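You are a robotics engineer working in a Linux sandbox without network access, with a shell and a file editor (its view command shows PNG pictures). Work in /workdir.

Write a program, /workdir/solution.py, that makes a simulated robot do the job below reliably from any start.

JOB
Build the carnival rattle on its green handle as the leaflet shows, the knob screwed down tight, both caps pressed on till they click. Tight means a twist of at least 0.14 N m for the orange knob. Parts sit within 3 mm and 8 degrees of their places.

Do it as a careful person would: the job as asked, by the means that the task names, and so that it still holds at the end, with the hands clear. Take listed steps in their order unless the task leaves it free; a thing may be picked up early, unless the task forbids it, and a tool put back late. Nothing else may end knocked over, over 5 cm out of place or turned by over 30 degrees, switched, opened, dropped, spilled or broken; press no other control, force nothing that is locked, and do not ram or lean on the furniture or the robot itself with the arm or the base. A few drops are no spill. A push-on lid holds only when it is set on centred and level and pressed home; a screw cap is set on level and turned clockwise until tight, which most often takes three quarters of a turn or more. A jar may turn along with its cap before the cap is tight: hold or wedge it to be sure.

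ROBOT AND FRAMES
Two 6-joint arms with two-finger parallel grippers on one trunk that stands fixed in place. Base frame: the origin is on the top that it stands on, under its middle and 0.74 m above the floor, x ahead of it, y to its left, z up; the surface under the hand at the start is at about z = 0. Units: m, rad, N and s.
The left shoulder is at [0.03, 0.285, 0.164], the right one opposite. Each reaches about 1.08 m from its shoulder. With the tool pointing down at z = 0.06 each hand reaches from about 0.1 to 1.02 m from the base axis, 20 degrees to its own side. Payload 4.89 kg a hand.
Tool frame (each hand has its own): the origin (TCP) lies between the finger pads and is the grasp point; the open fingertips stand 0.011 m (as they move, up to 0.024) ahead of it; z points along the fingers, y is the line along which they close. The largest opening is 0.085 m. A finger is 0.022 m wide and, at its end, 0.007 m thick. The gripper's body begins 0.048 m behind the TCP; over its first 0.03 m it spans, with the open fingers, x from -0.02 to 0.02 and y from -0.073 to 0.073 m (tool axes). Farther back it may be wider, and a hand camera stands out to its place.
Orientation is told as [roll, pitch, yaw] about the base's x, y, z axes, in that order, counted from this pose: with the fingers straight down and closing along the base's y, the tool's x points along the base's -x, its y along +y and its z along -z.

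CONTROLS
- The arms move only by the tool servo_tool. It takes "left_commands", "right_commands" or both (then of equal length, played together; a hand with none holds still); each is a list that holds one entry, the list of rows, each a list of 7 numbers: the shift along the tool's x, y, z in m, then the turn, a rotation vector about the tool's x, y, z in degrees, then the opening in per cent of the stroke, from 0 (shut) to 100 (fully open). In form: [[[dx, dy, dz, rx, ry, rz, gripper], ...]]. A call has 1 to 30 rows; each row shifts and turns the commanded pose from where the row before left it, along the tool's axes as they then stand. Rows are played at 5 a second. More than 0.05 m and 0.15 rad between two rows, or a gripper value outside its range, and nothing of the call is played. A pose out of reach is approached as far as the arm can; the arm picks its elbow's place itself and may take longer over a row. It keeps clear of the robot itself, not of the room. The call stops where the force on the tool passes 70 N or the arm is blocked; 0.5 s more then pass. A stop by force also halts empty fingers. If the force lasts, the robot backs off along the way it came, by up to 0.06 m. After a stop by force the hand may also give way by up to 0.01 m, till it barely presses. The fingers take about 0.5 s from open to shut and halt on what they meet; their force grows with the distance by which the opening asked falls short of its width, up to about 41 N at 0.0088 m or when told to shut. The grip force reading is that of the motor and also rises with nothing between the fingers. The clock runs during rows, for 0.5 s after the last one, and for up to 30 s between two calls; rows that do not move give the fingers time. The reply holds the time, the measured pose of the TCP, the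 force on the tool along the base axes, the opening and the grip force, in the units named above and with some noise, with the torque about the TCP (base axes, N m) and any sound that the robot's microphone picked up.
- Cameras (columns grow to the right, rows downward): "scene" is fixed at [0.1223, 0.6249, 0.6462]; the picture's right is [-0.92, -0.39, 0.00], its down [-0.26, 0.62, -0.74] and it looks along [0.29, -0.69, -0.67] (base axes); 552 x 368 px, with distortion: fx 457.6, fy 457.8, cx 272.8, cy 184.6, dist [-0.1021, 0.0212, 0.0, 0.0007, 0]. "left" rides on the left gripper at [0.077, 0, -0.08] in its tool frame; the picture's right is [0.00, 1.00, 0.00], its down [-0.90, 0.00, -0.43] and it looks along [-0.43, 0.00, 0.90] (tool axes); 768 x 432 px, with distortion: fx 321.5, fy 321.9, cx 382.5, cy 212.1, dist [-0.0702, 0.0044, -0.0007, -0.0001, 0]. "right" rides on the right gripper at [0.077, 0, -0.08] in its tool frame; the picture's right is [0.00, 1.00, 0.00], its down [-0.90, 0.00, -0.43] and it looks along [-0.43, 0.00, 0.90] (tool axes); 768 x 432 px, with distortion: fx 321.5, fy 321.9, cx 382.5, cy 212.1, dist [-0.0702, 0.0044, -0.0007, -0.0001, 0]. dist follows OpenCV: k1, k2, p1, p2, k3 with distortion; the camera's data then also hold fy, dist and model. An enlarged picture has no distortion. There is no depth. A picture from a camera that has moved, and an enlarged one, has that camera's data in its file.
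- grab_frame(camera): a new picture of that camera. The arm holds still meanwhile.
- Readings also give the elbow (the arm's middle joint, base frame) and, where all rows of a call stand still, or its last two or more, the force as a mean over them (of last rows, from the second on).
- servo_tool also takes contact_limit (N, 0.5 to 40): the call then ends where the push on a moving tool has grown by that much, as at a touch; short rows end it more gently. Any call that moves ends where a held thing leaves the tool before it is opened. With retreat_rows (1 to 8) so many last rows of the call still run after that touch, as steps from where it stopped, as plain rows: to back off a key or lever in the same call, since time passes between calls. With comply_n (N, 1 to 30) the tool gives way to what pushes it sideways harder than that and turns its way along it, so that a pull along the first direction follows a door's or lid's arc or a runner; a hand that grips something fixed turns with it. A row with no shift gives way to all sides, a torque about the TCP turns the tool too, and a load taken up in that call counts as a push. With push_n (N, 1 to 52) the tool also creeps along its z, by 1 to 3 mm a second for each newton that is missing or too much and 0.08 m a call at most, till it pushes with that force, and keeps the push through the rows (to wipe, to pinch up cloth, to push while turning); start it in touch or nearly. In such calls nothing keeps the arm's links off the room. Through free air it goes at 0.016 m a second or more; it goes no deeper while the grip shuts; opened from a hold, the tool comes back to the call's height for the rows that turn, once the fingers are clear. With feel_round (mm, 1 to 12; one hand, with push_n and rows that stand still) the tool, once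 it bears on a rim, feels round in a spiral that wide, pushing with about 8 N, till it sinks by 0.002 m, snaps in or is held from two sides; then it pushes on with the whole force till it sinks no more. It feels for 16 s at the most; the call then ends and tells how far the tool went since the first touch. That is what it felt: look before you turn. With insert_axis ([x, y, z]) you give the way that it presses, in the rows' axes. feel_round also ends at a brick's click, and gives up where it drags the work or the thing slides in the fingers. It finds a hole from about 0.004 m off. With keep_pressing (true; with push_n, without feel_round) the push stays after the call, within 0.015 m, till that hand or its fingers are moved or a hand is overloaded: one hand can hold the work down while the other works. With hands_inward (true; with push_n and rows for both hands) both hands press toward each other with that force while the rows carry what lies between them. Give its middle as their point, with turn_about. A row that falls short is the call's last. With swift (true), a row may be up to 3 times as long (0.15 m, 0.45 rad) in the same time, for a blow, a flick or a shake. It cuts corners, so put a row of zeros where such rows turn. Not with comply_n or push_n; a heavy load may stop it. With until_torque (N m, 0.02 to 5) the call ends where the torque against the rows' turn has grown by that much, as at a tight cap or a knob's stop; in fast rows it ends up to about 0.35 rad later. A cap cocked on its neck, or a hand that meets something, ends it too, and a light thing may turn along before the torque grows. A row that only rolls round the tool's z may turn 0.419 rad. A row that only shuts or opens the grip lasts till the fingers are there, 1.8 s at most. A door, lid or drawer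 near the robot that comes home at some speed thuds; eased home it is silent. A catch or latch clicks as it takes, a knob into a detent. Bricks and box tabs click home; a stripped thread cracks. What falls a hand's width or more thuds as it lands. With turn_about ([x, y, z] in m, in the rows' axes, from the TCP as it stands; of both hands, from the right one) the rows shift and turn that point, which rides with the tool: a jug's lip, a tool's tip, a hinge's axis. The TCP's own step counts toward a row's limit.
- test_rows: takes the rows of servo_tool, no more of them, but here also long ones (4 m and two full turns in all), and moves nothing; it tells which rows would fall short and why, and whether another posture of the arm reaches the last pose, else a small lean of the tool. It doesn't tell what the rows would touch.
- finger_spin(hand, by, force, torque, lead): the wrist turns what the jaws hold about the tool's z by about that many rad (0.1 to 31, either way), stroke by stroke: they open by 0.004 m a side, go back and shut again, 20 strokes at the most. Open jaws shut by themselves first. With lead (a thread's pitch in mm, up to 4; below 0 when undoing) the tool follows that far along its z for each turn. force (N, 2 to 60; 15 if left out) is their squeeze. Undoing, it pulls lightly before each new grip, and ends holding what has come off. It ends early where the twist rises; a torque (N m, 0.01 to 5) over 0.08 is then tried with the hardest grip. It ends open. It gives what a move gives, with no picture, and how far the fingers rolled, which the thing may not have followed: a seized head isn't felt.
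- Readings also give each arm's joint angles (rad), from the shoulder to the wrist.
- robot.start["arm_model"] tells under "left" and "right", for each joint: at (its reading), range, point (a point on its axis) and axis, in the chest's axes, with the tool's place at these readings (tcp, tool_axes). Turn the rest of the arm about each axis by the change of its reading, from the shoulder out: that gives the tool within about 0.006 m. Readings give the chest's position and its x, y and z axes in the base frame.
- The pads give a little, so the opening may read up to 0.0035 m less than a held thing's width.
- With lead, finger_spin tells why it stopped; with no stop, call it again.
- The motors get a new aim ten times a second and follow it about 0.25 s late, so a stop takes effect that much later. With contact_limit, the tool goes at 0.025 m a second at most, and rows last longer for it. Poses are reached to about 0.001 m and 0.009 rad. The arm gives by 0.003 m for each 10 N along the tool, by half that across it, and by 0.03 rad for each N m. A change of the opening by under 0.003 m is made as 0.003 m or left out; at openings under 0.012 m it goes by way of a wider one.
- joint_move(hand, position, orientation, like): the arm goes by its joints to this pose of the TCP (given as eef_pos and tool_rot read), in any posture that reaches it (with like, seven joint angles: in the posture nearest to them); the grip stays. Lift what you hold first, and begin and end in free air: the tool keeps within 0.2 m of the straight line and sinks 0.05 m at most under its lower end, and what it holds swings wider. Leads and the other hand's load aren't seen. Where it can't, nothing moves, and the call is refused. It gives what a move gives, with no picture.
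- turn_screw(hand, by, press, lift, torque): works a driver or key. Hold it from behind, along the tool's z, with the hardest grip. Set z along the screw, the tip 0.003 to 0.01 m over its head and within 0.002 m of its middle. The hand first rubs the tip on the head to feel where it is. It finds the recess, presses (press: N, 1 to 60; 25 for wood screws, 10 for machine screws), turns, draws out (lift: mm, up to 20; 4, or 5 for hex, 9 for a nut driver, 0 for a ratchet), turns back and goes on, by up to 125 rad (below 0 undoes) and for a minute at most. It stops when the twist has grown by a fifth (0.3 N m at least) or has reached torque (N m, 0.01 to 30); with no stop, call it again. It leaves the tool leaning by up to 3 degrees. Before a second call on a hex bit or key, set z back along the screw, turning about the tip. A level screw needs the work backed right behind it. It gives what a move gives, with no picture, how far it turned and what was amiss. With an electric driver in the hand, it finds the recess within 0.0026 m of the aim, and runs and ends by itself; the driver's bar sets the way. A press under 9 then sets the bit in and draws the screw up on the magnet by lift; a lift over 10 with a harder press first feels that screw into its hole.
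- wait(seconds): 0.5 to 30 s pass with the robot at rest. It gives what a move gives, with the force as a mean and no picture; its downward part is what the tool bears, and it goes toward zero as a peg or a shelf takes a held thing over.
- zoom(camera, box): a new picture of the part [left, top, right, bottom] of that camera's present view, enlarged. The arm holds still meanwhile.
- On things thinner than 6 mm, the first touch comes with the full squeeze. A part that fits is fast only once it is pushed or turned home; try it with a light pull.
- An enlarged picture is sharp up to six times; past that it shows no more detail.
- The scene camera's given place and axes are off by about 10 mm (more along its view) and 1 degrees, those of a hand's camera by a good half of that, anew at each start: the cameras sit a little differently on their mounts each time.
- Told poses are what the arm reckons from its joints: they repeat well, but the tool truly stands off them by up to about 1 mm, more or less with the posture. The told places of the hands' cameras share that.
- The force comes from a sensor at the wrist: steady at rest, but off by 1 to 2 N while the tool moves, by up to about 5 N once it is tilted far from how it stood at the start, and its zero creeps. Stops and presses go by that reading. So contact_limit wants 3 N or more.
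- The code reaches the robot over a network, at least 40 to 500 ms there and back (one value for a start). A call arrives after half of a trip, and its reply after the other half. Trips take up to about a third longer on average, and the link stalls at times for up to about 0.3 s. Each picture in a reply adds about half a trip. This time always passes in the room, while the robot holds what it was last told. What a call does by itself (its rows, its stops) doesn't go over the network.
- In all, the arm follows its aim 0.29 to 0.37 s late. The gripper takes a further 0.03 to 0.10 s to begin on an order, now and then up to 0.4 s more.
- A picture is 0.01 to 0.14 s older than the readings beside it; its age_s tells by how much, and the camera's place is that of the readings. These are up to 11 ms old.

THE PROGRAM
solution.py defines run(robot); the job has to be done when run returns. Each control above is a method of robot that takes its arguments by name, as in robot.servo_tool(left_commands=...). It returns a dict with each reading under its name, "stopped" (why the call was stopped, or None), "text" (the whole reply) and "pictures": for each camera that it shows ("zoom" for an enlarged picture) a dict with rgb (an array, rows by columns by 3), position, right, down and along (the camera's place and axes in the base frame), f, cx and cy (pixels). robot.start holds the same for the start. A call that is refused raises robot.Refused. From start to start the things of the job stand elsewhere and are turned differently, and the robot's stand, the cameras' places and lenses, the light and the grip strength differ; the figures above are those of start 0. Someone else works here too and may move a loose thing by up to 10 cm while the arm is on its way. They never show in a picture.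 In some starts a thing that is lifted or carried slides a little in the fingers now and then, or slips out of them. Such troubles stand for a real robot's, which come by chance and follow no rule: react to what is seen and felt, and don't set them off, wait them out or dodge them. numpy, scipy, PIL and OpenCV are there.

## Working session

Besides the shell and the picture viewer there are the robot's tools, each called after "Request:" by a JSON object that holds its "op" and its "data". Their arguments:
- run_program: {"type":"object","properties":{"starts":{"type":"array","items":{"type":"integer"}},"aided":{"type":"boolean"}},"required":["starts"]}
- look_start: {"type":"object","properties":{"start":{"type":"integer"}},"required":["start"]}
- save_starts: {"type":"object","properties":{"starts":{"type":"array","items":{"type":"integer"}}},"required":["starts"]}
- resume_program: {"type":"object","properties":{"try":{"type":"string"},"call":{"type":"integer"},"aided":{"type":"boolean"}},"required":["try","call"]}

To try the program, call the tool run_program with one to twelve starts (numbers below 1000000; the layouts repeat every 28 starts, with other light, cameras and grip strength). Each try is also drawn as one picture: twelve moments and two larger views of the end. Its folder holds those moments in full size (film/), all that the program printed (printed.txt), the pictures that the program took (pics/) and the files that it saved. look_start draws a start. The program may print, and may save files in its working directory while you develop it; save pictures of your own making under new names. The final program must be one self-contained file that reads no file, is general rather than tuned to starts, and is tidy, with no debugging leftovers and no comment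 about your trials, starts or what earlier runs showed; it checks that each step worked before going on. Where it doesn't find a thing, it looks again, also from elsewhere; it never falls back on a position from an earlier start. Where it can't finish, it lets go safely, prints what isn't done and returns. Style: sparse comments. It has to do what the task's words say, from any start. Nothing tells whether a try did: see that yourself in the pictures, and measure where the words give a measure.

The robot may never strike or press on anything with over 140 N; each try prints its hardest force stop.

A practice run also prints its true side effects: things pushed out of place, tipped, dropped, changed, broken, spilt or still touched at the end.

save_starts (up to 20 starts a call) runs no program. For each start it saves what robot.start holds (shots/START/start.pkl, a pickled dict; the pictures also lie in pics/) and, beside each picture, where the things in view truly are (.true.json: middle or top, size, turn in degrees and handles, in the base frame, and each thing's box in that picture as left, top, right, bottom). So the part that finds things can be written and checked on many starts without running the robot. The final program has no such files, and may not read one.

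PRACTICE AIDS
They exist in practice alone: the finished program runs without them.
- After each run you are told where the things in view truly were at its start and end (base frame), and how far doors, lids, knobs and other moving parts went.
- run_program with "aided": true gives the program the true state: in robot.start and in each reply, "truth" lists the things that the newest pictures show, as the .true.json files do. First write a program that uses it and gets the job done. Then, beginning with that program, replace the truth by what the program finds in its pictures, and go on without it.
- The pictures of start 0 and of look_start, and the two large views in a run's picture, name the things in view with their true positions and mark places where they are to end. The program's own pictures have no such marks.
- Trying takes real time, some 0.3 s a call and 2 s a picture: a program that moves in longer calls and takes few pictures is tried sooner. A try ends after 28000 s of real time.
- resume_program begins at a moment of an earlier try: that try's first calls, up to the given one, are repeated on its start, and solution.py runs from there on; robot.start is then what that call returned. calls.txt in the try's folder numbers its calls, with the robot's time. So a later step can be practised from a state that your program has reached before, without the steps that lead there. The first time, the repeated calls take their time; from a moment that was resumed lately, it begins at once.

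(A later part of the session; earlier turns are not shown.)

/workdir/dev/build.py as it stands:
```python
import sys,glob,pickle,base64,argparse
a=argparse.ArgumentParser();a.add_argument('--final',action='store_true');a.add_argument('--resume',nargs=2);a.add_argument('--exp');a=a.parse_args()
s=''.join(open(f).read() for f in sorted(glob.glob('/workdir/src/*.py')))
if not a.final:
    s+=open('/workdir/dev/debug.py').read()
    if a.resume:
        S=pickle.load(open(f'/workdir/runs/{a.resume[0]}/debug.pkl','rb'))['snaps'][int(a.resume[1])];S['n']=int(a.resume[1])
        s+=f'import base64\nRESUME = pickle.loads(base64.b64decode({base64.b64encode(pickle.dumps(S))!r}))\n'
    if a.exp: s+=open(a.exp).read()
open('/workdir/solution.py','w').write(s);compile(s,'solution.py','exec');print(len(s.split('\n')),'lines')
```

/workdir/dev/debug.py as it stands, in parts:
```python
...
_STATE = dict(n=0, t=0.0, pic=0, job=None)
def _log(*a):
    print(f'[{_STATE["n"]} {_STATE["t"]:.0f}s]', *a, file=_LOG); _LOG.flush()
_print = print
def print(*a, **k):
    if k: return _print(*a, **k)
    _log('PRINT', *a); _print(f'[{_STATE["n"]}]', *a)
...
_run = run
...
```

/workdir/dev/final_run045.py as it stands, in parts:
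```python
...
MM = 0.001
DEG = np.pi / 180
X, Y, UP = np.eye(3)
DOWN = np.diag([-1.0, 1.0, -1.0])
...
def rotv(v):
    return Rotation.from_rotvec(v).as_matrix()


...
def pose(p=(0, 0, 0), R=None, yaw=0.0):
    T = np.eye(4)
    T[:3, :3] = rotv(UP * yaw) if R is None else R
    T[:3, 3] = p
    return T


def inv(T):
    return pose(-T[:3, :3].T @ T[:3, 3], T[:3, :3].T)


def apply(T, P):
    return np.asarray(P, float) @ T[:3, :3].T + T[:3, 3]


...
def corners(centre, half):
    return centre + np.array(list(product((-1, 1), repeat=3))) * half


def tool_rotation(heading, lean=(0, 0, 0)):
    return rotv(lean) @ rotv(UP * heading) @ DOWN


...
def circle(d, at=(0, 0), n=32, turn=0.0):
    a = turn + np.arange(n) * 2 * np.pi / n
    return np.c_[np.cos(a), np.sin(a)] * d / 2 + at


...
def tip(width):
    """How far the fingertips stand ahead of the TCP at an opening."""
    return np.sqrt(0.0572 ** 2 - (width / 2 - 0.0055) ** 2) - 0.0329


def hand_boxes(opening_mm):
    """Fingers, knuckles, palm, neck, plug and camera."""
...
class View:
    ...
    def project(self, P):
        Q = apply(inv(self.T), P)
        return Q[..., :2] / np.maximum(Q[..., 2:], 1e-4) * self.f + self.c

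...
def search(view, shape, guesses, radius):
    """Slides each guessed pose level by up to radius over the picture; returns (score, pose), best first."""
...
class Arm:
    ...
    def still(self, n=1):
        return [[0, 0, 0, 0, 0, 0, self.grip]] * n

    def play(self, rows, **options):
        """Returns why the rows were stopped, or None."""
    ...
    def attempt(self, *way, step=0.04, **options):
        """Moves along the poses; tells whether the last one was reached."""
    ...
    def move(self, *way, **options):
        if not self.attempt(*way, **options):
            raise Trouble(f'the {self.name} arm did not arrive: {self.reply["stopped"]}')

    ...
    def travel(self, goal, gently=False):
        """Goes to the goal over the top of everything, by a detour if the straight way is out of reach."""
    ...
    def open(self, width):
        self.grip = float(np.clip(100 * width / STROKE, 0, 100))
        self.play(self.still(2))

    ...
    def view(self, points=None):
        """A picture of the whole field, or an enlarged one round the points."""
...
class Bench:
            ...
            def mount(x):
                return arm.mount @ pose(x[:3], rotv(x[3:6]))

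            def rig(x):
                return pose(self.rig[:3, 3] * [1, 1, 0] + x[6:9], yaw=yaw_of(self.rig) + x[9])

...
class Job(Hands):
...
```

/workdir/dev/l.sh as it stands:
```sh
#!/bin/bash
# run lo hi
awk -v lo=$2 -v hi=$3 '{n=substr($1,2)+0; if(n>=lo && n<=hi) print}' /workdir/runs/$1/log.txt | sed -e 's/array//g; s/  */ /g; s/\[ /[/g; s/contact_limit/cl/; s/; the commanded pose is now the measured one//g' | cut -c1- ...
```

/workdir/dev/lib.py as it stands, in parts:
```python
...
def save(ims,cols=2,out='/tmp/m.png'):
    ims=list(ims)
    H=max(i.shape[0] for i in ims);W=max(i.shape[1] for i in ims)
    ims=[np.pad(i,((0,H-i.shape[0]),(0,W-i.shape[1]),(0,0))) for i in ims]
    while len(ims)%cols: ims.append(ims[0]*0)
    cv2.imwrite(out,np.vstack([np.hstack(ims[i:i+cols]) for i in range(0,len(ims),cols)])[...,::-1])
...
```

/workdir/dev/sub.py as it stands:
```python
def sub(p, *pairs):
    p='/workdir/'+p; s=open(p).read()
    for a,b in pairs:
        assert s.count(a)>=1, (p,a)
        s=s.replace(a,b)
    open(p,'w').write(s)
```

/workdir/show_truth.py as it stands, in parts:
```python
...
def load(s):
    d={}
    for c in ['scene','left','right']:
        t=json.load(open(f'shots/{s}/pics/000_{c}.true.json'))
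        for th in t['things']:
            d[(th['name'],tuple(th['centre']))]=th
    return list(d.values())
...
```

View /tmp/m.png

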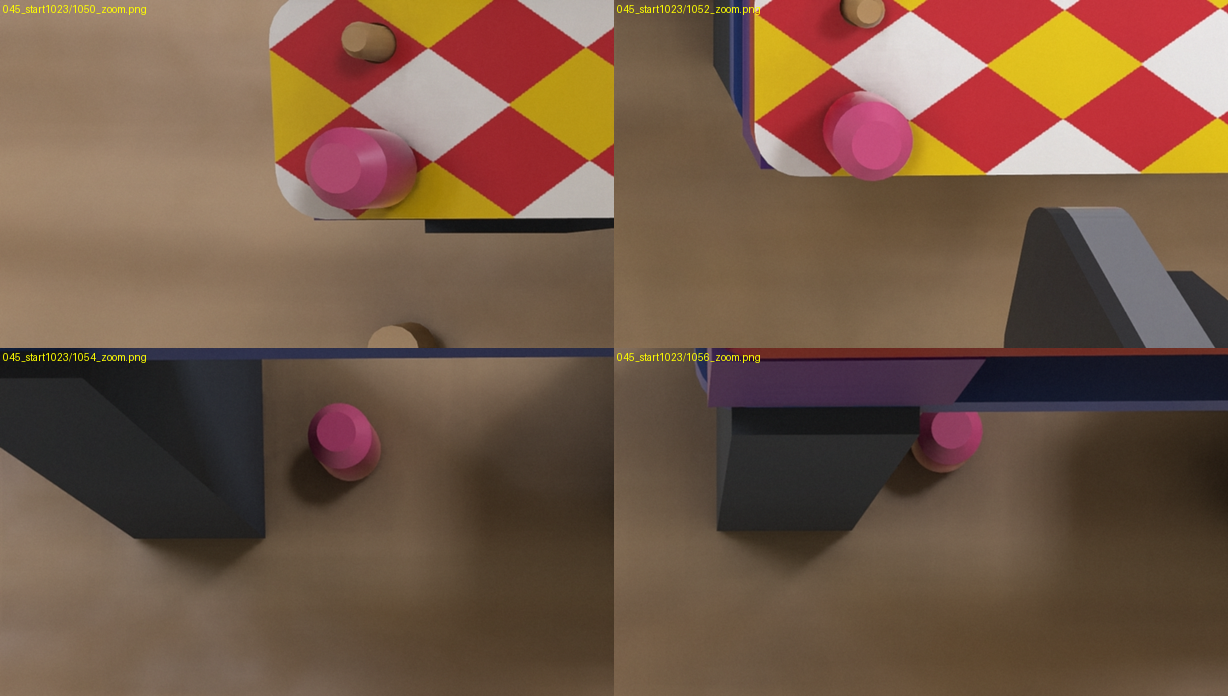

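View /tmp/m2.png

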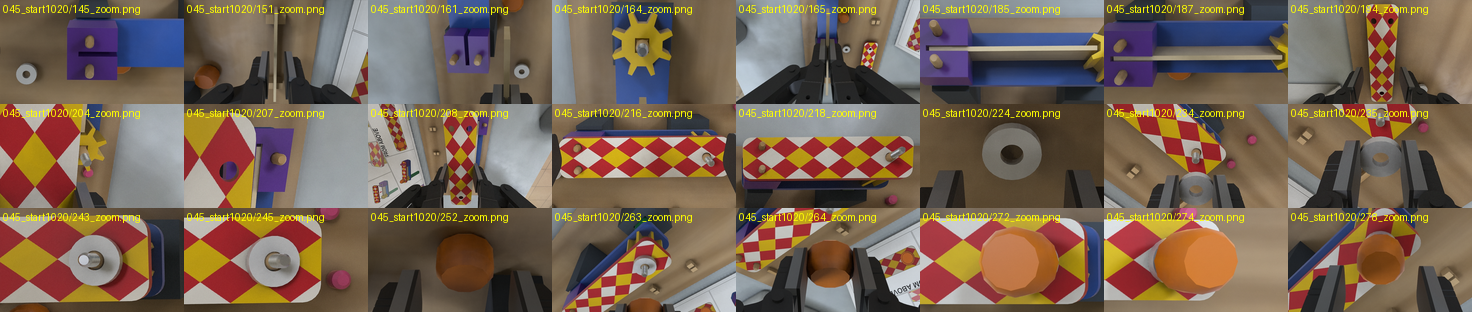

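```bash
cd /workdir && cat > dev/e_cut.py <<'E'

def experiment(robot):
    class Enough(BaseException): pass
    inner = robot._r
    t0 = inner.start['time_s']
    class Tap:
        start, Refused = inner.start, inner.Refused
        def __getattr__(s, name):
            def call(**k):
                r = getattr(inner, name)(**k)
                if _STATE['t'] > 1150: raise Enough
                return r
            return call
    robot._r = Tap()
    _strokes = Job.strokes
    def strokes(J, part):
        for T, shift, on_top in _strokes(J, part):
            _log('stroke', apply(inv(J.rig), T[:3, 3] + T[:3, 2] * tip(0)) * 1e3, 'z', J.rig[:3, :3].T @ T[:3, 2], 'y', J.rig[:3, :3].T @ T[:3, 1], 'shift', J.rig[:3, :3].T @ shift * 1e3, on_top)
            yield T, shift, on_top
    Job.strokes = strokes
    with suppress(Enough):
        _run(robot)
E
python3 dev/build.py --exp dev/e_cut.py
```

```text
1917 lines
```

Request:
{"op": "run_program", "data": {"starts": [1023]}}

```text
start 1023: the program ran to its end; ended at 623 s after 322 calls; force stops 0; side effects: none; picture: runs/046_start1023/film.png
truly, at the start (base frame, m): blue side plate middle [0.368, 0.122, 0.04], turned -90.0 degrees; yellow cog middle [0.235, 0.129, 0.023], turned -119.0 degrees; purple slotted block middle [0.302, 0.222, 0.023], turned -132.0 degrees; thin wooden tongue middle [0.368, -0.07, 0.026], turned -90.0 degrees; red checked side plate middle [0.368, -0.258, 0.022], turned -90.0 degrees; white washer middle [0.298, -0.205, 0.021], turned -90.0 degrees; orange knob middle [0.293, -0.07, 0.02], turned -20.0 degrees; pink cap middle [0.217, -0.254, 0.017], turned -123.0 degrees; pink cap middle [0.334, -0.128, 0.017], turned 88.0 degrees; rattle leaflet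 middle [0.56, -0.025, 0.133], turned -85.0 degrees
truly, at the end (base frame, m): blue side plate middle [0.239, -0.072, 0.117], turned -90.0 degrees; yellow cog middle [0.238, -0.015, 0.114], turned -180.0 degrees; purple slotted block middle [0.239, -0.132, 0.114], turned -90.0 degrees; thin wooden tongue middle [0.238, -0.085, 0.113], turned -89.0 degrees; red checked side plate middle [0.238, -0.072, 0.129], turned -90.0 degrees; white washer middle [0.238, -0.014, 0.134], turned -45.0 degrees; orange knob middle [0.238, -0.015, 0.147], turned 30.0 degrees; pink cap middle [0.249, -0.134, 0.139], turned -130.0 degrees; pink cap middle [0.228, -0.134, 0.139], turned 51.0 degrees; teal painting t-shirt middle [0.52, -0.564, 0.036], its own corners (two of the hem, then the upper outer ends) [[0.599, -0.56, 0.005], [0.527, -0.568, 0.005], [0.471, -0.466, 0.005], [0.575, -0.641, 0.005]], the middle of its top edge [0.436, -0.541, 0.009], 20% lying open; shirt basket middle [0.523, -0.555, 0.045], turned 90.0 degrees; folded teal t-shirt middle [0.263, -0.605, 0.031], turned -89.0 degrees; folded teal t-shirt middle [0.273, -0.601, 0.01], turned -91.0 degrees
[322] end 623 s, cpu 37
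```

```bash
cd /workdir && grep -E "> fit:(first|second) cap|plan (left|right)" runs/046_start1023/log.txt | tail -4 | cut -c1-100; sed -n 278,292p runs/045_start1023/calls.txt; cat > dev/e_cut.py <<'E'

def experiment(robot):
    class Enough(BaseException): pass
    inner = robot._r
    t0 = inner.start['time_s']
    class Tap:
        start, Refused = inner.start, inner.Refused
        def __getattr__(s, name):
            def call(**k):
                r = getattr(inner, name)(**k)
                if _STATE['t'] > t0 + 520: raise Enough
                return r
            return call
    robot._r = Tap()
    _strokes = Job.strokes
    def strokes(J, part):
        for T, shift, on_top in _strokes(J, part):
            _log('stroke', apply(inv(J.rig), T[:3, 3] + T[:3, 2] * tip(0)) * 1e3, 'z', J.rig[:3, :3].T @ T[:3, 2], 'y', J.rig[:3, :3].T @ T[:3, 1], 'shift', J.rig[:3, :3].T @ shift * 1e3, on_top)
            yield T, shift, on_top
    Job.strokes = strokes
    _assemble = Job.assemble
    def assemble(J):
        for a in (J.left, J.right): a.aim, a.exit = a.T, None
        J.arm = max((J.left, J.right), key=lambda a: np.linalg.norm((a.T - a.rest)[:3, 3]))
        J.caps[1].T = None
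        _assemble(J)
    Job.assemble = assemble
    with suppress(Enough):
        _run(robot)
E
N=$(grep -E "> fit:second cap" runs/046_start1023/log.txt | head -1 | sed 's/^\[\([0-9]*\).*/\1/'); echo N=$N; python3 dev/build.py --resume 046_start1023 $N --exp dev/e_cut.py
```

```text
[252 503s] > fit:first cap
[253 503s] plan right cost 0.88 heading/lean [(37, 6), (30, 6)] tilt 0 bite 6.8 open 10
[286 559s] > fit:second cap
[287 559s] plan right cost 0.58 heading/lean [(45, 0), (15, 0)] tilt 0 bite 7.0 open 10
278 551.7 s servo_tool
279 553.1 s servo_tool
280 555.2 s test_rows
281 557.6 s servo_tool
282 562.7 s servo_tool
283 565.4 s servo_tool
284 565.6 s zoom
285 567.6 s servo_tool
286 569.0 s servo_tool
287 570.5 s servo_tool
288 572.8 s servo_tool
289 573.0 s grab_frame
290 573.1 s zoom
291 574.9 s servo_tool
292 575.0 s zoom
N=286
1926 lines
```

Request:
{"op": "resume_program", "data": {"try": "045_start1023", "call": 289}}

```text
start 1023: the program ran to its end; ended at 1103 s after 109 calls; force stops 0; side effects: none; picture: runs/047_start1023/film.png
truly, at the start (base frame, m): blue side plate middle [0.368, 0.122, 0.04], turned -90.0 degrees; yellow cog middle [0.235, 0.129, 0.023], turned -119.0 degrees; purple slotted block middle [0.302, 0.222, 0.023], turned -132.0 degrees; thin wooden tongue middle [0.368, -0.07, 0.026], turned -90.0 degrees; red checked side plate middle [0.368, -0.258, 0.022], turned -90.0 degrees; white washer middle [0.298, -0.205, 0.021], turned -90.0 degrees; orange knob middle [0.293, -0.07, 0.02], turned -20.0 degrees; pink cap middle [0.217, -0.254, 0.017], turned -123.0 degrees; pink cap middle [0.334, -0.128, 0.017], turned 88.0 degrees; rattle leaflet middle [0.56, -0.025, 0.133], turned -85.0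 degrees
truly, at the end (base frame, m): blue side plate middle [0.239, -0.073, 0.117], turned -90.0 degrees; purple slotted block middle [0.239, -0.133, 0.114], turned -90.0 degrees; red checked side plate middle [0.239, -0.073, 0.129], turned -90.0 degrees; orange knob middle [0.238, -0.015, 0.147], turned 31.0 degrees; pink cap middle [0.249, -0.134, 0.139], turned -139.0 degrees; pink cap middle [0.247, -0.099, 0.017], turned 73.0 degrees; teal painting t-shirt middle [0.52, -0.564, 0.036], its own corners (two of the hem, then the upper outer ends) [[0.599, -0.56, 0.005], [0.527, -0.568, 0.005], [0.471, -0.466, 0.005], [0.575, -0.641, 0.005]], the middle of its top edge [0.436, -0.541, 0.009], 20% lying open; shirt basket middle [0.523, -0.555, 0.045], turned 90.0 degrees; folded teal t-shirt middle [0.263, -0.605, 0.031], turned -89.0 degrees; folded teal t-shirt middle [0.273, -0.601, 0.01], turned -91.0 degrees
[320] Trying again: there is no way to take the second cap
[336] Trying again: there is no way to take the second cap
[348] Trying again: there is no way to take the second cap
[387] Trying again: there is no way to take the second cap
[395] end 1096 s, cpu 341
```

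```bash
cd /workdir && python3 dev/build.py --final; grep -E "stroke|\] study|> slide|TROUBLE" runs/047_start1023/log.txt | sed -e 's/array//g; s/  */ /g' | cut -c1-150; N=$(grep stroke runs/047_start1023/log.txt | head -1 | sed 's/^\[\([0-9]*\).*/\1/'); dev/l.sh 047_start1023 $((N+2)) $((N+10)) 150 | grep servo
```

```text
1780 lines
[294 580s] study second cap (([82.99, 10.56, 17.01]), ([-0.1, 0.1, 90. ]), 0)
[297 602s] >> slide:second cap
[298 610s] stroke [84.09 5.58 35.53] z [ 0.27 -0.66 -0.7 ] y [0.95 0.3 0.09] shift [-3.11 11.59 0. ] True
[315 663s] study second cap (([83.85, 9.23, 17.01]), ([-0. , 0.1, 90. ]), 0)
[318 688s] >> slide:second cap
[320 715s] TROUBLE there is no way to take the second cap
[326 742s] study second cap None
[330 748s] study second cap (([83.74, 9.36, 17. ]), ([-0., 0., 90.]), 0)
[334 775s] >> slide:second cap
[336 801s] TROUBLE there is no way to take the second cap
[342 828s] study second cap (([83.5 , 9.43, 17. ]), ([ 0., 0., 90.]), 0)
[346 854s] >> slide:second cap
[348 882s] TROUBLE there is no way to take the second cap
[356 911s] study second cap None
[360 918s] study second cap (([83.61, 9.43, 17. ]), ([-0., 0., 90.]), 0)
[364 945s] >> slide:second cap
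[365 952s] stroke [81.39 3.49 33.46] z [ 0.27 -0.66 -0.7 ] y [0.95 0.29 0.09] shift [-3.11 11.59 0. ] True
[382 1008s] study second cap (([83.95, 8.77, 17.01]), ([-0. , 0.1, 90. ]), 0)
[385 1033s] >> slide:second cap
[387 1062s] TROUBLE there is no way to take the second cap
[393 1089s] study second cap (([83.81, 8.75, 17.01]), ([-0. , 0.1, 97.5]), 0)
[300 632s] servo r 29 p [304.9 -72.4 206.7] r [7.7 -45.2 -167.9] F [-1.3 -1.3 2. ] M [0.14 -0.32 -0.11] w 0.0 
[301 638s] servo r 23 {'cl': 8} p [305.6 -72.6 102.5] r [7.3 -45.5 -167.7] F [-1.5 -1. 2.4] M [0.13 -0.38 -0.05] w 0.0 
[302 641s] servo r 15 {'cl': 6} p [259.7 -92.4 53.1] r [7.2 -45.5 -167.7] F [-1. -0.4 2.5] M [0.09 -0.32 -0.03] w 0.0 
[303 644s] servo r 9 {'cl': 4} p [259.4 -92.5 46.7] r [7.3 -45.6 -167.7] F [-1.8 -0.7 5.9] M [0.06 -0.33 -0.02] w 0.0 
[304 645s] servo r 2 p [259.4 -92.5 46.6] r [7.3 -45.7 -167.7] F [-2.1 -1.2 9.6] M [0.05 -0.28 -0.05] w 0.0 
[305 647s] servo r 5 {'cl': 4} p [271.5 -89.5 44.4] r [7.4 -45.1 -168.3] F [-1.2 -0.9 2.2] M [0.09 -0.32 -0.08] w 0.0 
[306 648s] servo r 2 p [268.8 -90. 45.4] r [7.4 -45.1 -168.3] F [-1. -1.2 2. ] M [0.11 -0.3 -0.1 ] w 0.0 
[307 650s] servo r 6 p [282.2 -84.6 60. ] r [7.4 -45.1 -168.3] F [-1. -1.2 1.9] M [0.12 -0.28 -0.12] w 0.0 
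[308 651s] servo r 4 p [314.8 -70.8 94.8] r [7.4 -45.1 -168.2] F [-1.5 -0.9 1.5] M [0.07 -0.29 -0.07] w 0.0 
```

```bash
cd /workdir && cat > dev/e_shape.py <<'E'

def experiment(robot):
    J = Job(robot)
    L, R = J.left, J.right
    for a in (L, R): a.aim, a.exit = a.T, None
    L.travel(L.rest)
    mid = pose((0.40, -0.10, 0.33), rotv(UP * np.pi / 2) @ DOWN)
    R.travel(mid)
    T = pose((0.40, -0.02, 0.32), rotv(X * np.pi / 2) @ rotv(UP * np.pi / 2) @ DOWN)
    R.move(T)
    Rl = tool_rotation(0, Y * 25.5 * DEG)
    L.grip = 100
    L.move(pose((0.42, 0.3, 0.46), Rl), pose(np.array([0.40, -0.04, 0.52]) - Rl @ L.mount[:3, 3], Rl))
    def shot(name, axis):
        v = L.view(apply(R.T, corners((0, 0, -0.04), np.where(np.arange(3) == axis, 0.085, (0, 0, 0.075)))))
        a, z = np.meshgrid(np.arange(-0.01, 0.085, MM / 6), np.arange(0.03, -0.11, -MM / 6))
        P = np.zeros(a.shape + (3,)); P[..., axis], P[..., 2] = a, z
        uv = v.project(apply(R.T, P)).astype(np.float32)
        im = cv2.remap(np.clip(v.rgb ** 0.6 * 11, 0, 255).astype(np.uint8), uv[..., 0], uv[..., 1], cv2.INTER_LINEAR)
        cv2.imwrite(name + '.png', im[..., ::-1])
        _print(name, R.width, tip(R.width), apply(inv(R.T), v.T[:3, 3]))
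    for w in (0, 20, 40, 85):
        R.open(w * MM); R.play(R.still(3))
        shot(f'hand{w}', 1)
E
python3 dev/build.py --resume 046_start1023 286 --exp dev/e_shape.py
```

```text
1921 lines
```

Request:
{"op": "resume_program", "data": {"try": "045_start1023", "call": 289}}

```text
start 1023: the program ran to its end; ended at 581 s after 3 calls; force stops 0; side effects: none; picture: runs/048_start1023/film.png
truly, at the start (base frame, m): blue side plate middle [0.368, 0.122, 0.04], turned -90.0 degrees; yellow cog middle [0.235, 0.129, 0.023], turned -119.0 degrees; purple slotted block middle [0.302, 0.222, 0.023], turned -132.0 degrees; thin wooden tongue middle [0.368, -0.07, 0.026], turned -90.0 degrees; red checked side plate middle [0.368, -0.258, 0.022], turned -90.0 degrees; white washer middle [0.298, -0.205, 0.021], turned -90.0 degrees; orange knob middle [0.293, -0.07, 0.02], turned -20.0 degrees; pink cap middle [0.217, -0.254, 0.017], turned -123.0 degrees; pink cap middle [0.334, -0.128, 0.017], turned 88.0 degrees; rattle leaflet middle [0.56, -0.025, 0.133], turned -85.0 degrees
truly, at the end (base frame, m): blue side plate middle [0.239, -0.073, 0.117], turned -90.0 degrees; purple slotted block middle [0.239, -0.133, 0.114], turned -90.0 degrees; red checked side plate middle [0.239, -0.073, 0.129], turned -90.0 degrees; orange knob middle [0.238, -0.015, 0.147], turned 31.0 degrees; pink cap middle [0.249, -0.134, 0.139], turned -139.0 degrees; rattle leaflet middle [0.56, -0.025, 0.133], turned -85.0 degrees; rattle work board middle [0.293, -0.07, 0.05], turned -90.0 degrees
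[289] Traceback (most recent call last):
  File "solution.py", line 1889, in run
    globals().get('experiment', _run)(_Spy(robot))
    ~~~~~~~~~~~~~~~~~~~~~~~~~~~~~~~~~^^^^^^^^^^^^^
  File "solution.py", line 1906, in experiment
    R.move(T)
    ~~~~~~^^^
  File "solution.py", line 652, in move
    raise Trouble(f'the {self.name} arm did not arrive: {self.reply["stopped"]}')
<run_path>.Trouble: the right arm did not arrive: None

[289] end 581 s, cpu 0
```

```bash
cd /workdir && python3 - <<'E'
import sys
sys.path.insert(0,'dev')
from sub import sub
sub('dev/e_shape.py',
("""    mid = pose((0.40, -0.10, 0.33), rotv(UP * np.pi / 2) @ DOWN)
""","""    mid = pose((0.42, -0.10, 0.38), DOWN)
"""),
("""    T = pose((0.40, -0.02, 0.32), rotv(X * np.pi / 2) @ rotv(UP * np.pi / 2) @ DOWN)
    R.move(T)
""","""    T = pose((0.56, -0.02, 0.42), rotv(-Y * np.pi / 2) @ DOWN)
    _print(R.attempt(T), R.T)
"""),
("""    L.move(pose((0.42, 0.3, 0.46), Rl), pose(np.array([0.40, -0.04, 0.52]) - Rl @ L.mount[:3, 3], Rl))
""","""    Rl = rotv(UP * -np.pi / 2) @ Rl
    _print(L.attempt(pose((0.5, 0.3, 0.56), Rl), pose(np.array([0.54, 0.0, 0.66]) - Rl @ L.mount[:3, 3], Rl)), L.T)
"""))
E
python3 dev/build.py --resume 046_start1023 286 --exp dev/e_shape.py
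```

```text
1922 lines
```

Request:
{"op": "resume_program", "data": {"try": "045_start1023", "call": 289}}

```text
start 1023: the program ran to its end; ended at 593 s after 16 calls; force stops 1, the hardest at 89 N; side effects: none; picture: runs/049_start1023/film.png
truly, at the start (base frame, m): blue side plate middle [0.368, 0.122, 0.04], turned -90.0 degrees; yellow cog middle [0.235, 0.129, 0.023], turned -119.0 degrees; purple slotted block middle [0.302, 0.222, 0.023], turned -132.0 degrees; thin wooden tongue middle [0.368, -0.07, 0.026], turned -90.0 degrees; red checked side plate middle [0.368, -0.258, 0.022], turned -90.0 degrees; white washer middle [0.298, -0.205, 0.021], turned -90.0 degrees; orange knob middle [0.293, -0.07, 0.02], turned -20.0 degrees; pink cap middle [0.217, -0.254, 0.017], turned -123.0 degrees; pink cap middle [0.334, -0.128, 0.017], turned 88.0 degrees; rattle leaflet middle [0.56, -0.025, 0.133], turned -85.0 degrees
truly, at the end (base frame, m): blue side plate middle [0.239, -0.073, 0.117], turned -90.0 degrees; yellow cog middle [0.238, -0.015, 0.114], turned 179.0 degrees; purple slotted block middle [0.239, -0.133, 0.114], turned -90.0 degrees; red checked side plate middle [0.239, -0.073, 0.129], turned -90.0 degrees; white washer middle [0.238, -0.015, 0.134], turned -45.0 degrees; orange knob middle [0.238, -0.015, 0.147], turned 31.0 degrees; pink cap middle [0.249, -0.134, 0.139], turned -139.0 degrees; pink cap middle [0.249, -0.098, 0.017], turned 73.0 degrees; rattle leaflet middle [0.56, -0.025, 0.133], turned -85.0 degrees
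True [[-0.    0.    1.    0.56]
 [ 0.    1.    0.   -0.02]
 [-1.    0.   -0.    0.42]
 [ 0.    0.    0.    1.  ]]
False [[-0.48  0.87 -0.08  0.47]
 [ 0.82  0.48  0.31  0.42]
 [ 0.31  0.08 -0.95  0.5 ]
 [ 0.    0.    0.    1.  ]]
hand0 0.0 0.024034962896273153 [-0.18  0.48 -0.11]
hand20 0.0202 0.02411473493755803 [-0.18  0.48 -0.11]
hand40 0.04 0.0224316365201681 [-0.18  0.48 -0.11]
hand85 0.085 0.010721554305182658 [-0.18  0.48 -0.12]
[302] end 593 s, cpu 1
```

```bash
cd /workdir && python3 dev/build.py --final; grep servo runs/049_start1023/log.txt | head -6 | sed 's/  */ /g' | cut -c1-330; ls runs/049_start1023/film | head -20; python3 - <<'E'
from PIL import Image
im=Image.open('/workdir/runs/049_start1023/film.png'); im.crop((0,200,1280,1000)).resize((960,600)).save('/tmp/m.png')
E
```

```text
1780 lines
[287 574s] servo l 2 p [420.4 680.4 379.5] r [0.1 0.1 0. ] F [-0.5 0. 0.6] M [ 0.01 -0.06 0.01] w 0.0853 
[288 576s] servo r 4 p [ 420. -100.1 380.1] r [0.4 0.1 0.1] F [-0.2 0.1 0.2] M [-0.06 -0.03 -0.02] w 0.0 
[289 579s] servo r 13 p [559.8 -20.1 419.7] r [ 25.9 -89.8 -25.9] F [-2.3 -1.8 -0.9] M [ 0.09 -0.13 0.36] w 0.0 
[290 582s] servo l 22 p [473.3 422. 503.7] r [ 5. 18.1 -59.5] F [-0.5 -0.3 -0.4] M [ 0.06 -0.07 -0.04] w 0.0853 stopped in row 10 (left hand): the force on the tool passed its limit at 89 N (the readings are from after the stop); the commanded pose is now the measured one the left wrist leant on something, up to 34 N | stops so 
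[291 583s] servo r 2 p [560. -19.8 419.6] r [ 25.6 -89.9 -25.6] F [-2.2 -1.7 -1.2] M [ 0.11 -0.15 0.35] w 0.0 the left wrist leant on something, up to 29 N | stops so far: 1, the hardest at 89 N
[292 584s] servo r 3 p [560. -19.8 419.6] r [ 26.4 -89.9 -26.3] F [-1.9 -1.6 -1. ] M [ 0.1 -0.12 0.33] w 0.0 the left wrist leant on something, up to 20 N | stops so far: 1, the hardest at 89 N
00_573s.png
01_573s.png
02_573s.png
03_573s.png
04_573s.png
05_573s.png
06_593s.png
07_593s.png
08_593s.png
09_593s.png
10_593s.png
11_593s.png
```

View /tmp/m.png

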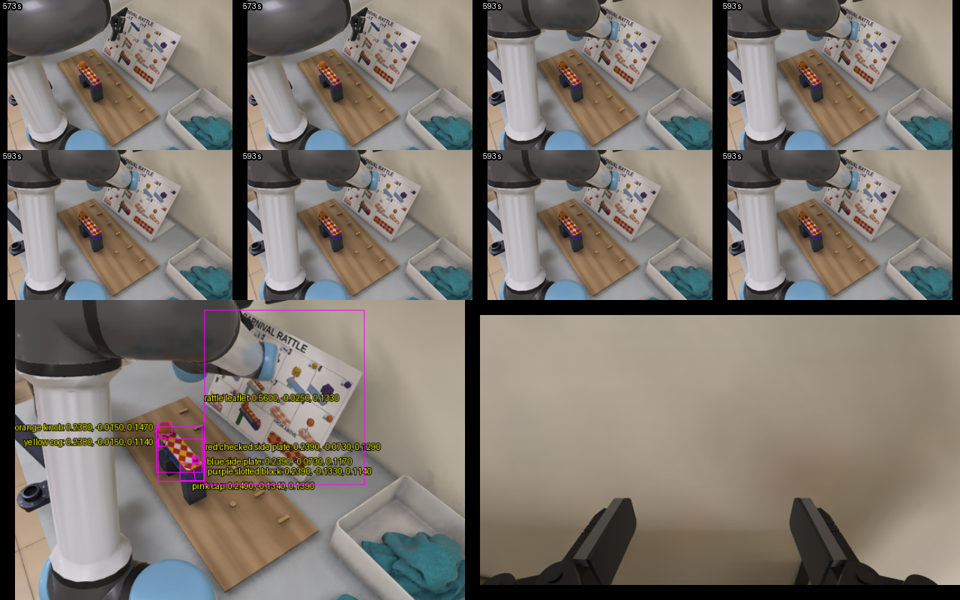

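```bash
cd /workdir && grep -l "leant on" runs/*/log.txt; echo "logs: $(ls runs/*/log.txt | wc -l)"; python3 - <<'E'
import glob,re
import numpy as np
top=[]
for f in glob.glob('/workdir/runs/03[2-8]_*/log.txt')+glob.glob('/workdir/runs/04[067]_*/log.txt'):
    for l in open(f):
        m=re.search(r'servo ([lr]) .*? p \[\s*(\S+)\s+(\S+)\s+([\d.\-]+)\s*\]',l)
        if m: top.append((float(m[4]),float(m[2]),float(m[3]),m[1]))
top.sort(reverse=True); print(top[:4]); print(sorted(top,key=lambda t:-t[1])[:4])
E
grep -h "leant on" runs/*/log.txt | sed 's/  */ /g' | cut -c1-90 | head; python3 - <<'E'
import pickle,glob,numpy as np
print(sorted({tuple(np.round(pickle.load(open(f,'rb'))['pictures']['scene']['position'],1).tolist()) for f in glob.glob('/workdir/shots/*/start.pkl')}))
E
```

```text
runs/010_start6/log.txt
runs/049_start1023/log.txt
logs: 106
[(383.2, 418.3, -679.9, 'r'), (382.8, 417.6, 680.0, 'l'), (382.1, 420.5, -679.4, 'r'), (381.9, 422.0, -678.9, 'r')]
[(230.6, 571.3, 6.1, 'l'), (226.0, 518.6, -157.3, 'l'), (225.1, 518.5, 33.1, 'l'), (227.4, 508.4, -377.5, 'r')]
[12 26s] servo l 9 p [568.4 -63.9 261.5] r [-20.2 8.7 -3.5] F [-1.1 -0.3 1. ] M [ 0.04 -0.
[14 31s] servo l 15 p [529.7 -93.2 219.4] r [ 0.6 0.2 -90.2] F [-1.1 0.6 18.7] M [ 0.2 -0.
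[22 43s] servo l 10 p [561. -69.4 294.1] r [-16.8 9.1 -8. ] F [-1.1 -0.2 0.3] M [-0.01 -0.
[24 45s] servo l 14 p [560.8 -69.7 294.1] r [-16.7 8.9 -8.6] F [-0.9 0.2 0.6] M [-0.04 -0.
[290 582s] servo l 22 p [473.3 422. 503.7] r [ 5. 18.1 -59.5] F [-0.5 -0.3 -0.4] M [ 0.06 
[291 583s] servo r 2 p [560. -19.8 419.6] r [ 25.6 -89.9 -25.6] F [-2.2 -1.7 -1.2] M [ 0.1
[292 584s] servo r 3 p [560. -19.8 419.6] r [ 26.4 -89.9 -26.3] F [-1.9 -1.6 -1. ] M [ 0.1
[294 586s] servo r 2 p [560. -19.7 419.5] r [ 18.4 -89.9 -18.3] F [-2.1 -1.5 -1.2] M [ 0.1
[295 587s] servo r 3 p [560. -19.7 419.5] r [ 19.8 -89.9 -19.7] F [-2. -1.6 -1.4] M [ 0.11
[297 589s] servo r 2 p [559.5 -20.4 419.5] r [ 13.8 -89.9 -13.7] F [-1.7 -2. -1.1] M [ 0.1
[(-0.4, -1.2, 1.2), (-0.3, 0.4, 0.8), (-0.2, -0.0, 1.3), (-0.2, 0.2, 0.8), (-0.1, -0.9, 0.9), (-0.1, -0.7, 0.6), (-0.1, -0.7, 0.7), (-0.1, -0.6, 0.7), (-0.1, -0.3, 1.0), (-0.1, -0.1, 1.1), (-0.1, -0.0, 1.1), (-0.1, 0.1, 1.0), (-0.1, 0.7, 0.7), (-0.1, 0.9, 0.9), (0.0, -1.2, 0.6), (0.0, -1.0, 0.4), (0.0, -0.8, 0.4), (-0.0, -0.8, 0.5), (0.0, -0.8, 0.6), (0.0, -0.8, 0.7), (0.0, -0.8, 1.0), (-0.0, -0.7, 0.5), (0.0, -0.7, 0.6), (-0.0, -0.7, 0.7), (0.0, -0.6, 0.5), (0.0, -0.4, 0.9), (0.0, -0.2, 0.9), (0.0, -0.1, 1.0), (-0.0, 0.0, 1.0), (-0.0, -0.0, 1.1), (0.0, 0.1, 1.0), (0.0, 0.2, 1.0), (-0.0, 0.3, 0.9), (-0.0, 0.4, 0.9), (-0.0, 0.6, 0.5), (-0.0, 0.6, 0.6), (-0.0, 0.7, 0.5), (-0.0, 0.7, 0.7), (0.0, 0.7, 0.8), (0.0, 0.8, 0.6), (0.0, 0.8, 0.8), (0.1, -0.9, 0.4), (0.1, -0.8, 0.3), (0.1, -0.8, 0.6), (0.1, -0.8, 0.7), (0.1, -0.7, 0.6), (0.1, -0.7, 0.7), (0.1, -0.6, 0.7), (0.1, -0.5, 0.9), (0.1, -0.3, 1.0), (0.1, -0.1, 1.0), (0.1, -0.1, 1.1), (0.1, 0.0, 1.0), (0.1, 0.1, 1.0), (0.1, 0.2, 0.9), (0.1, 0.2, 1.0), (0.1, 0.3, 0.9), (0.1, 0.4, 0.9), (0.1, 0.5, 0.9), (0.1, 0.6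, 0.6), (0.1, 0.6, 0.7), (0.1, 0.7, 0.6), (0.1, 0.7, 0.7), (0.1, 0.7, 0.8), (0.1, 0.8, 0.6), (0.1, 0.8, 0.8), (0.1, 0.9, 0.4), (0.1, 0.9, 0.5), (0.2, -0.8, 0.5), (0.2, -0.8, 0.6), (0.2, -0.7, 0.6), (0.2, -0.7, 0.7), (0.2, -0.6, 0.7), (0.2, 0.6, 0.7), (0.2, 0.7, 0.6), (0.2, 0.8, 0.4), (0.2, 0.8, 0.7)]
```

```bash
cd /workdir && cat > dev/e_shape.py <<'E'

def experiment(robot):
    J = Job(robot)
    R = J.right
    R.aim = R.T
    ims = []
    for w in (0, 20, 40, 85):
        R.open(w * MM); R.play(R.still(3))
        v = R.view(apply(R.T, corners((0.011, 0.03, -0.01), (0, 0.045, 0.04))))
        a, z = np.meshgrid(np.arange(-0.005, 0.075, MM / 5), np.arange(0.03, -0.045, -MM / 5))
        P = np.stack([a * 0 + 0.011, a, z], -1)
        uv = v.project(apply(R.T, P)).astype(np.float32)
        im = cv2.remap(np.clip(v.rgb ** 0.6 * 13, 0, 255).astype(np.uint8), uv[..., 0], uv[..., 1], cv2.INTER_LINEAR)[..., ::-1].copy()
        px = lambda y, z: (int((y + 5) * 5), int((30 - z) * 5))
        for lx, ly, at, z0, z1 in hand_boxes(round(R.width / MM))[:7]:
            cv2.rectangle(im, px(at[1] - ly / 2, z0), px(at[1] + ly / 2, z1), (0, 255, 0), 1)
        for y in range(0, 75, 10):
            for zz in range(-40, 30, 10): cv2.circle(im, px(y, zz), 1, (0, 0, 255), -1)
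        ims.append(im)
    cv2.imwrite('hands.png', np.hstack(ims))
E
python3 dev/build.py --resume 046_start1023 286 --exp dev/e_shape.py
```

```text
1917 lines
```

Request:
{"op": "resume_program", "data": {"try": "045_start1023", "call": 289}}

```text
start 1023: the program ran to its end; ended at 585 s after 12 calls; force stops 0; side effects: none; picture: runs/050_start1023/film.png
truly, at the start (base frame, m): blue side plate middle [0.368, 0.122, 0.04], turned -90.0 degrees; yellow cog middle [0.235, 0.129, 0.023], turned -119.0 degrees; purple slotted block middle [0.302, 0.222, 0.023], turned -132.0 degrees; thin wooden tongue middle [0.368, -0.07, 0.026], turned -90.0 degrees; red checked side plate middle [0.368, -0.258, 0.022], turned -90.0 degrees; white washer middle [0.298, -0.205, 0.021], turned -90.0 degrees; orange knob middle [0.293, -0.07, 0.02], turned -20.0 degrees; pink cap middle [0.217, -0.254, 0.017], turned -123.0 degrees; pink cap middle [0.334, -0.128, 0.017], turned 88.0 degrees; rattle leaflet middle [0.56, -0.025, 0.133], turned -85.0 degrees
truly, at the end (base frame, m): blue side plate middle [0.239, -0.073, 0.117], turned -90.0 degrees; yellow cog middle [0.238, -0.015, 0.114], turned 179.0 degrees; purple slotted block middle [0.239, -0.133, 0.114], turned -90.0 degrees; red checked side plate middle [0.239, -0.073, 0.129], turned -90.0 degrees; orange knob middle [0.238, -0.015, 0.147], turned 31.0 degrees; pink cap middle [0.249, -0.134, 0.139], turned -139.0 degrees; pink cap middle [0.249, -0.098, 0.017], turned 73.0 degrees; rattle work board middle [0.293, -0.07, 0.05], turned -90.0 degrees; rattle leaflet middle [0.56, -0.025, 0.133], turned -85.0 degrees
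[298] end 585 s, cpu 0
```

```bash
cd /workdir && python3 dev/build.py --final; cp runs/050_start1023/hands.png /tmp/m.png
```

```text
1780 lines
```

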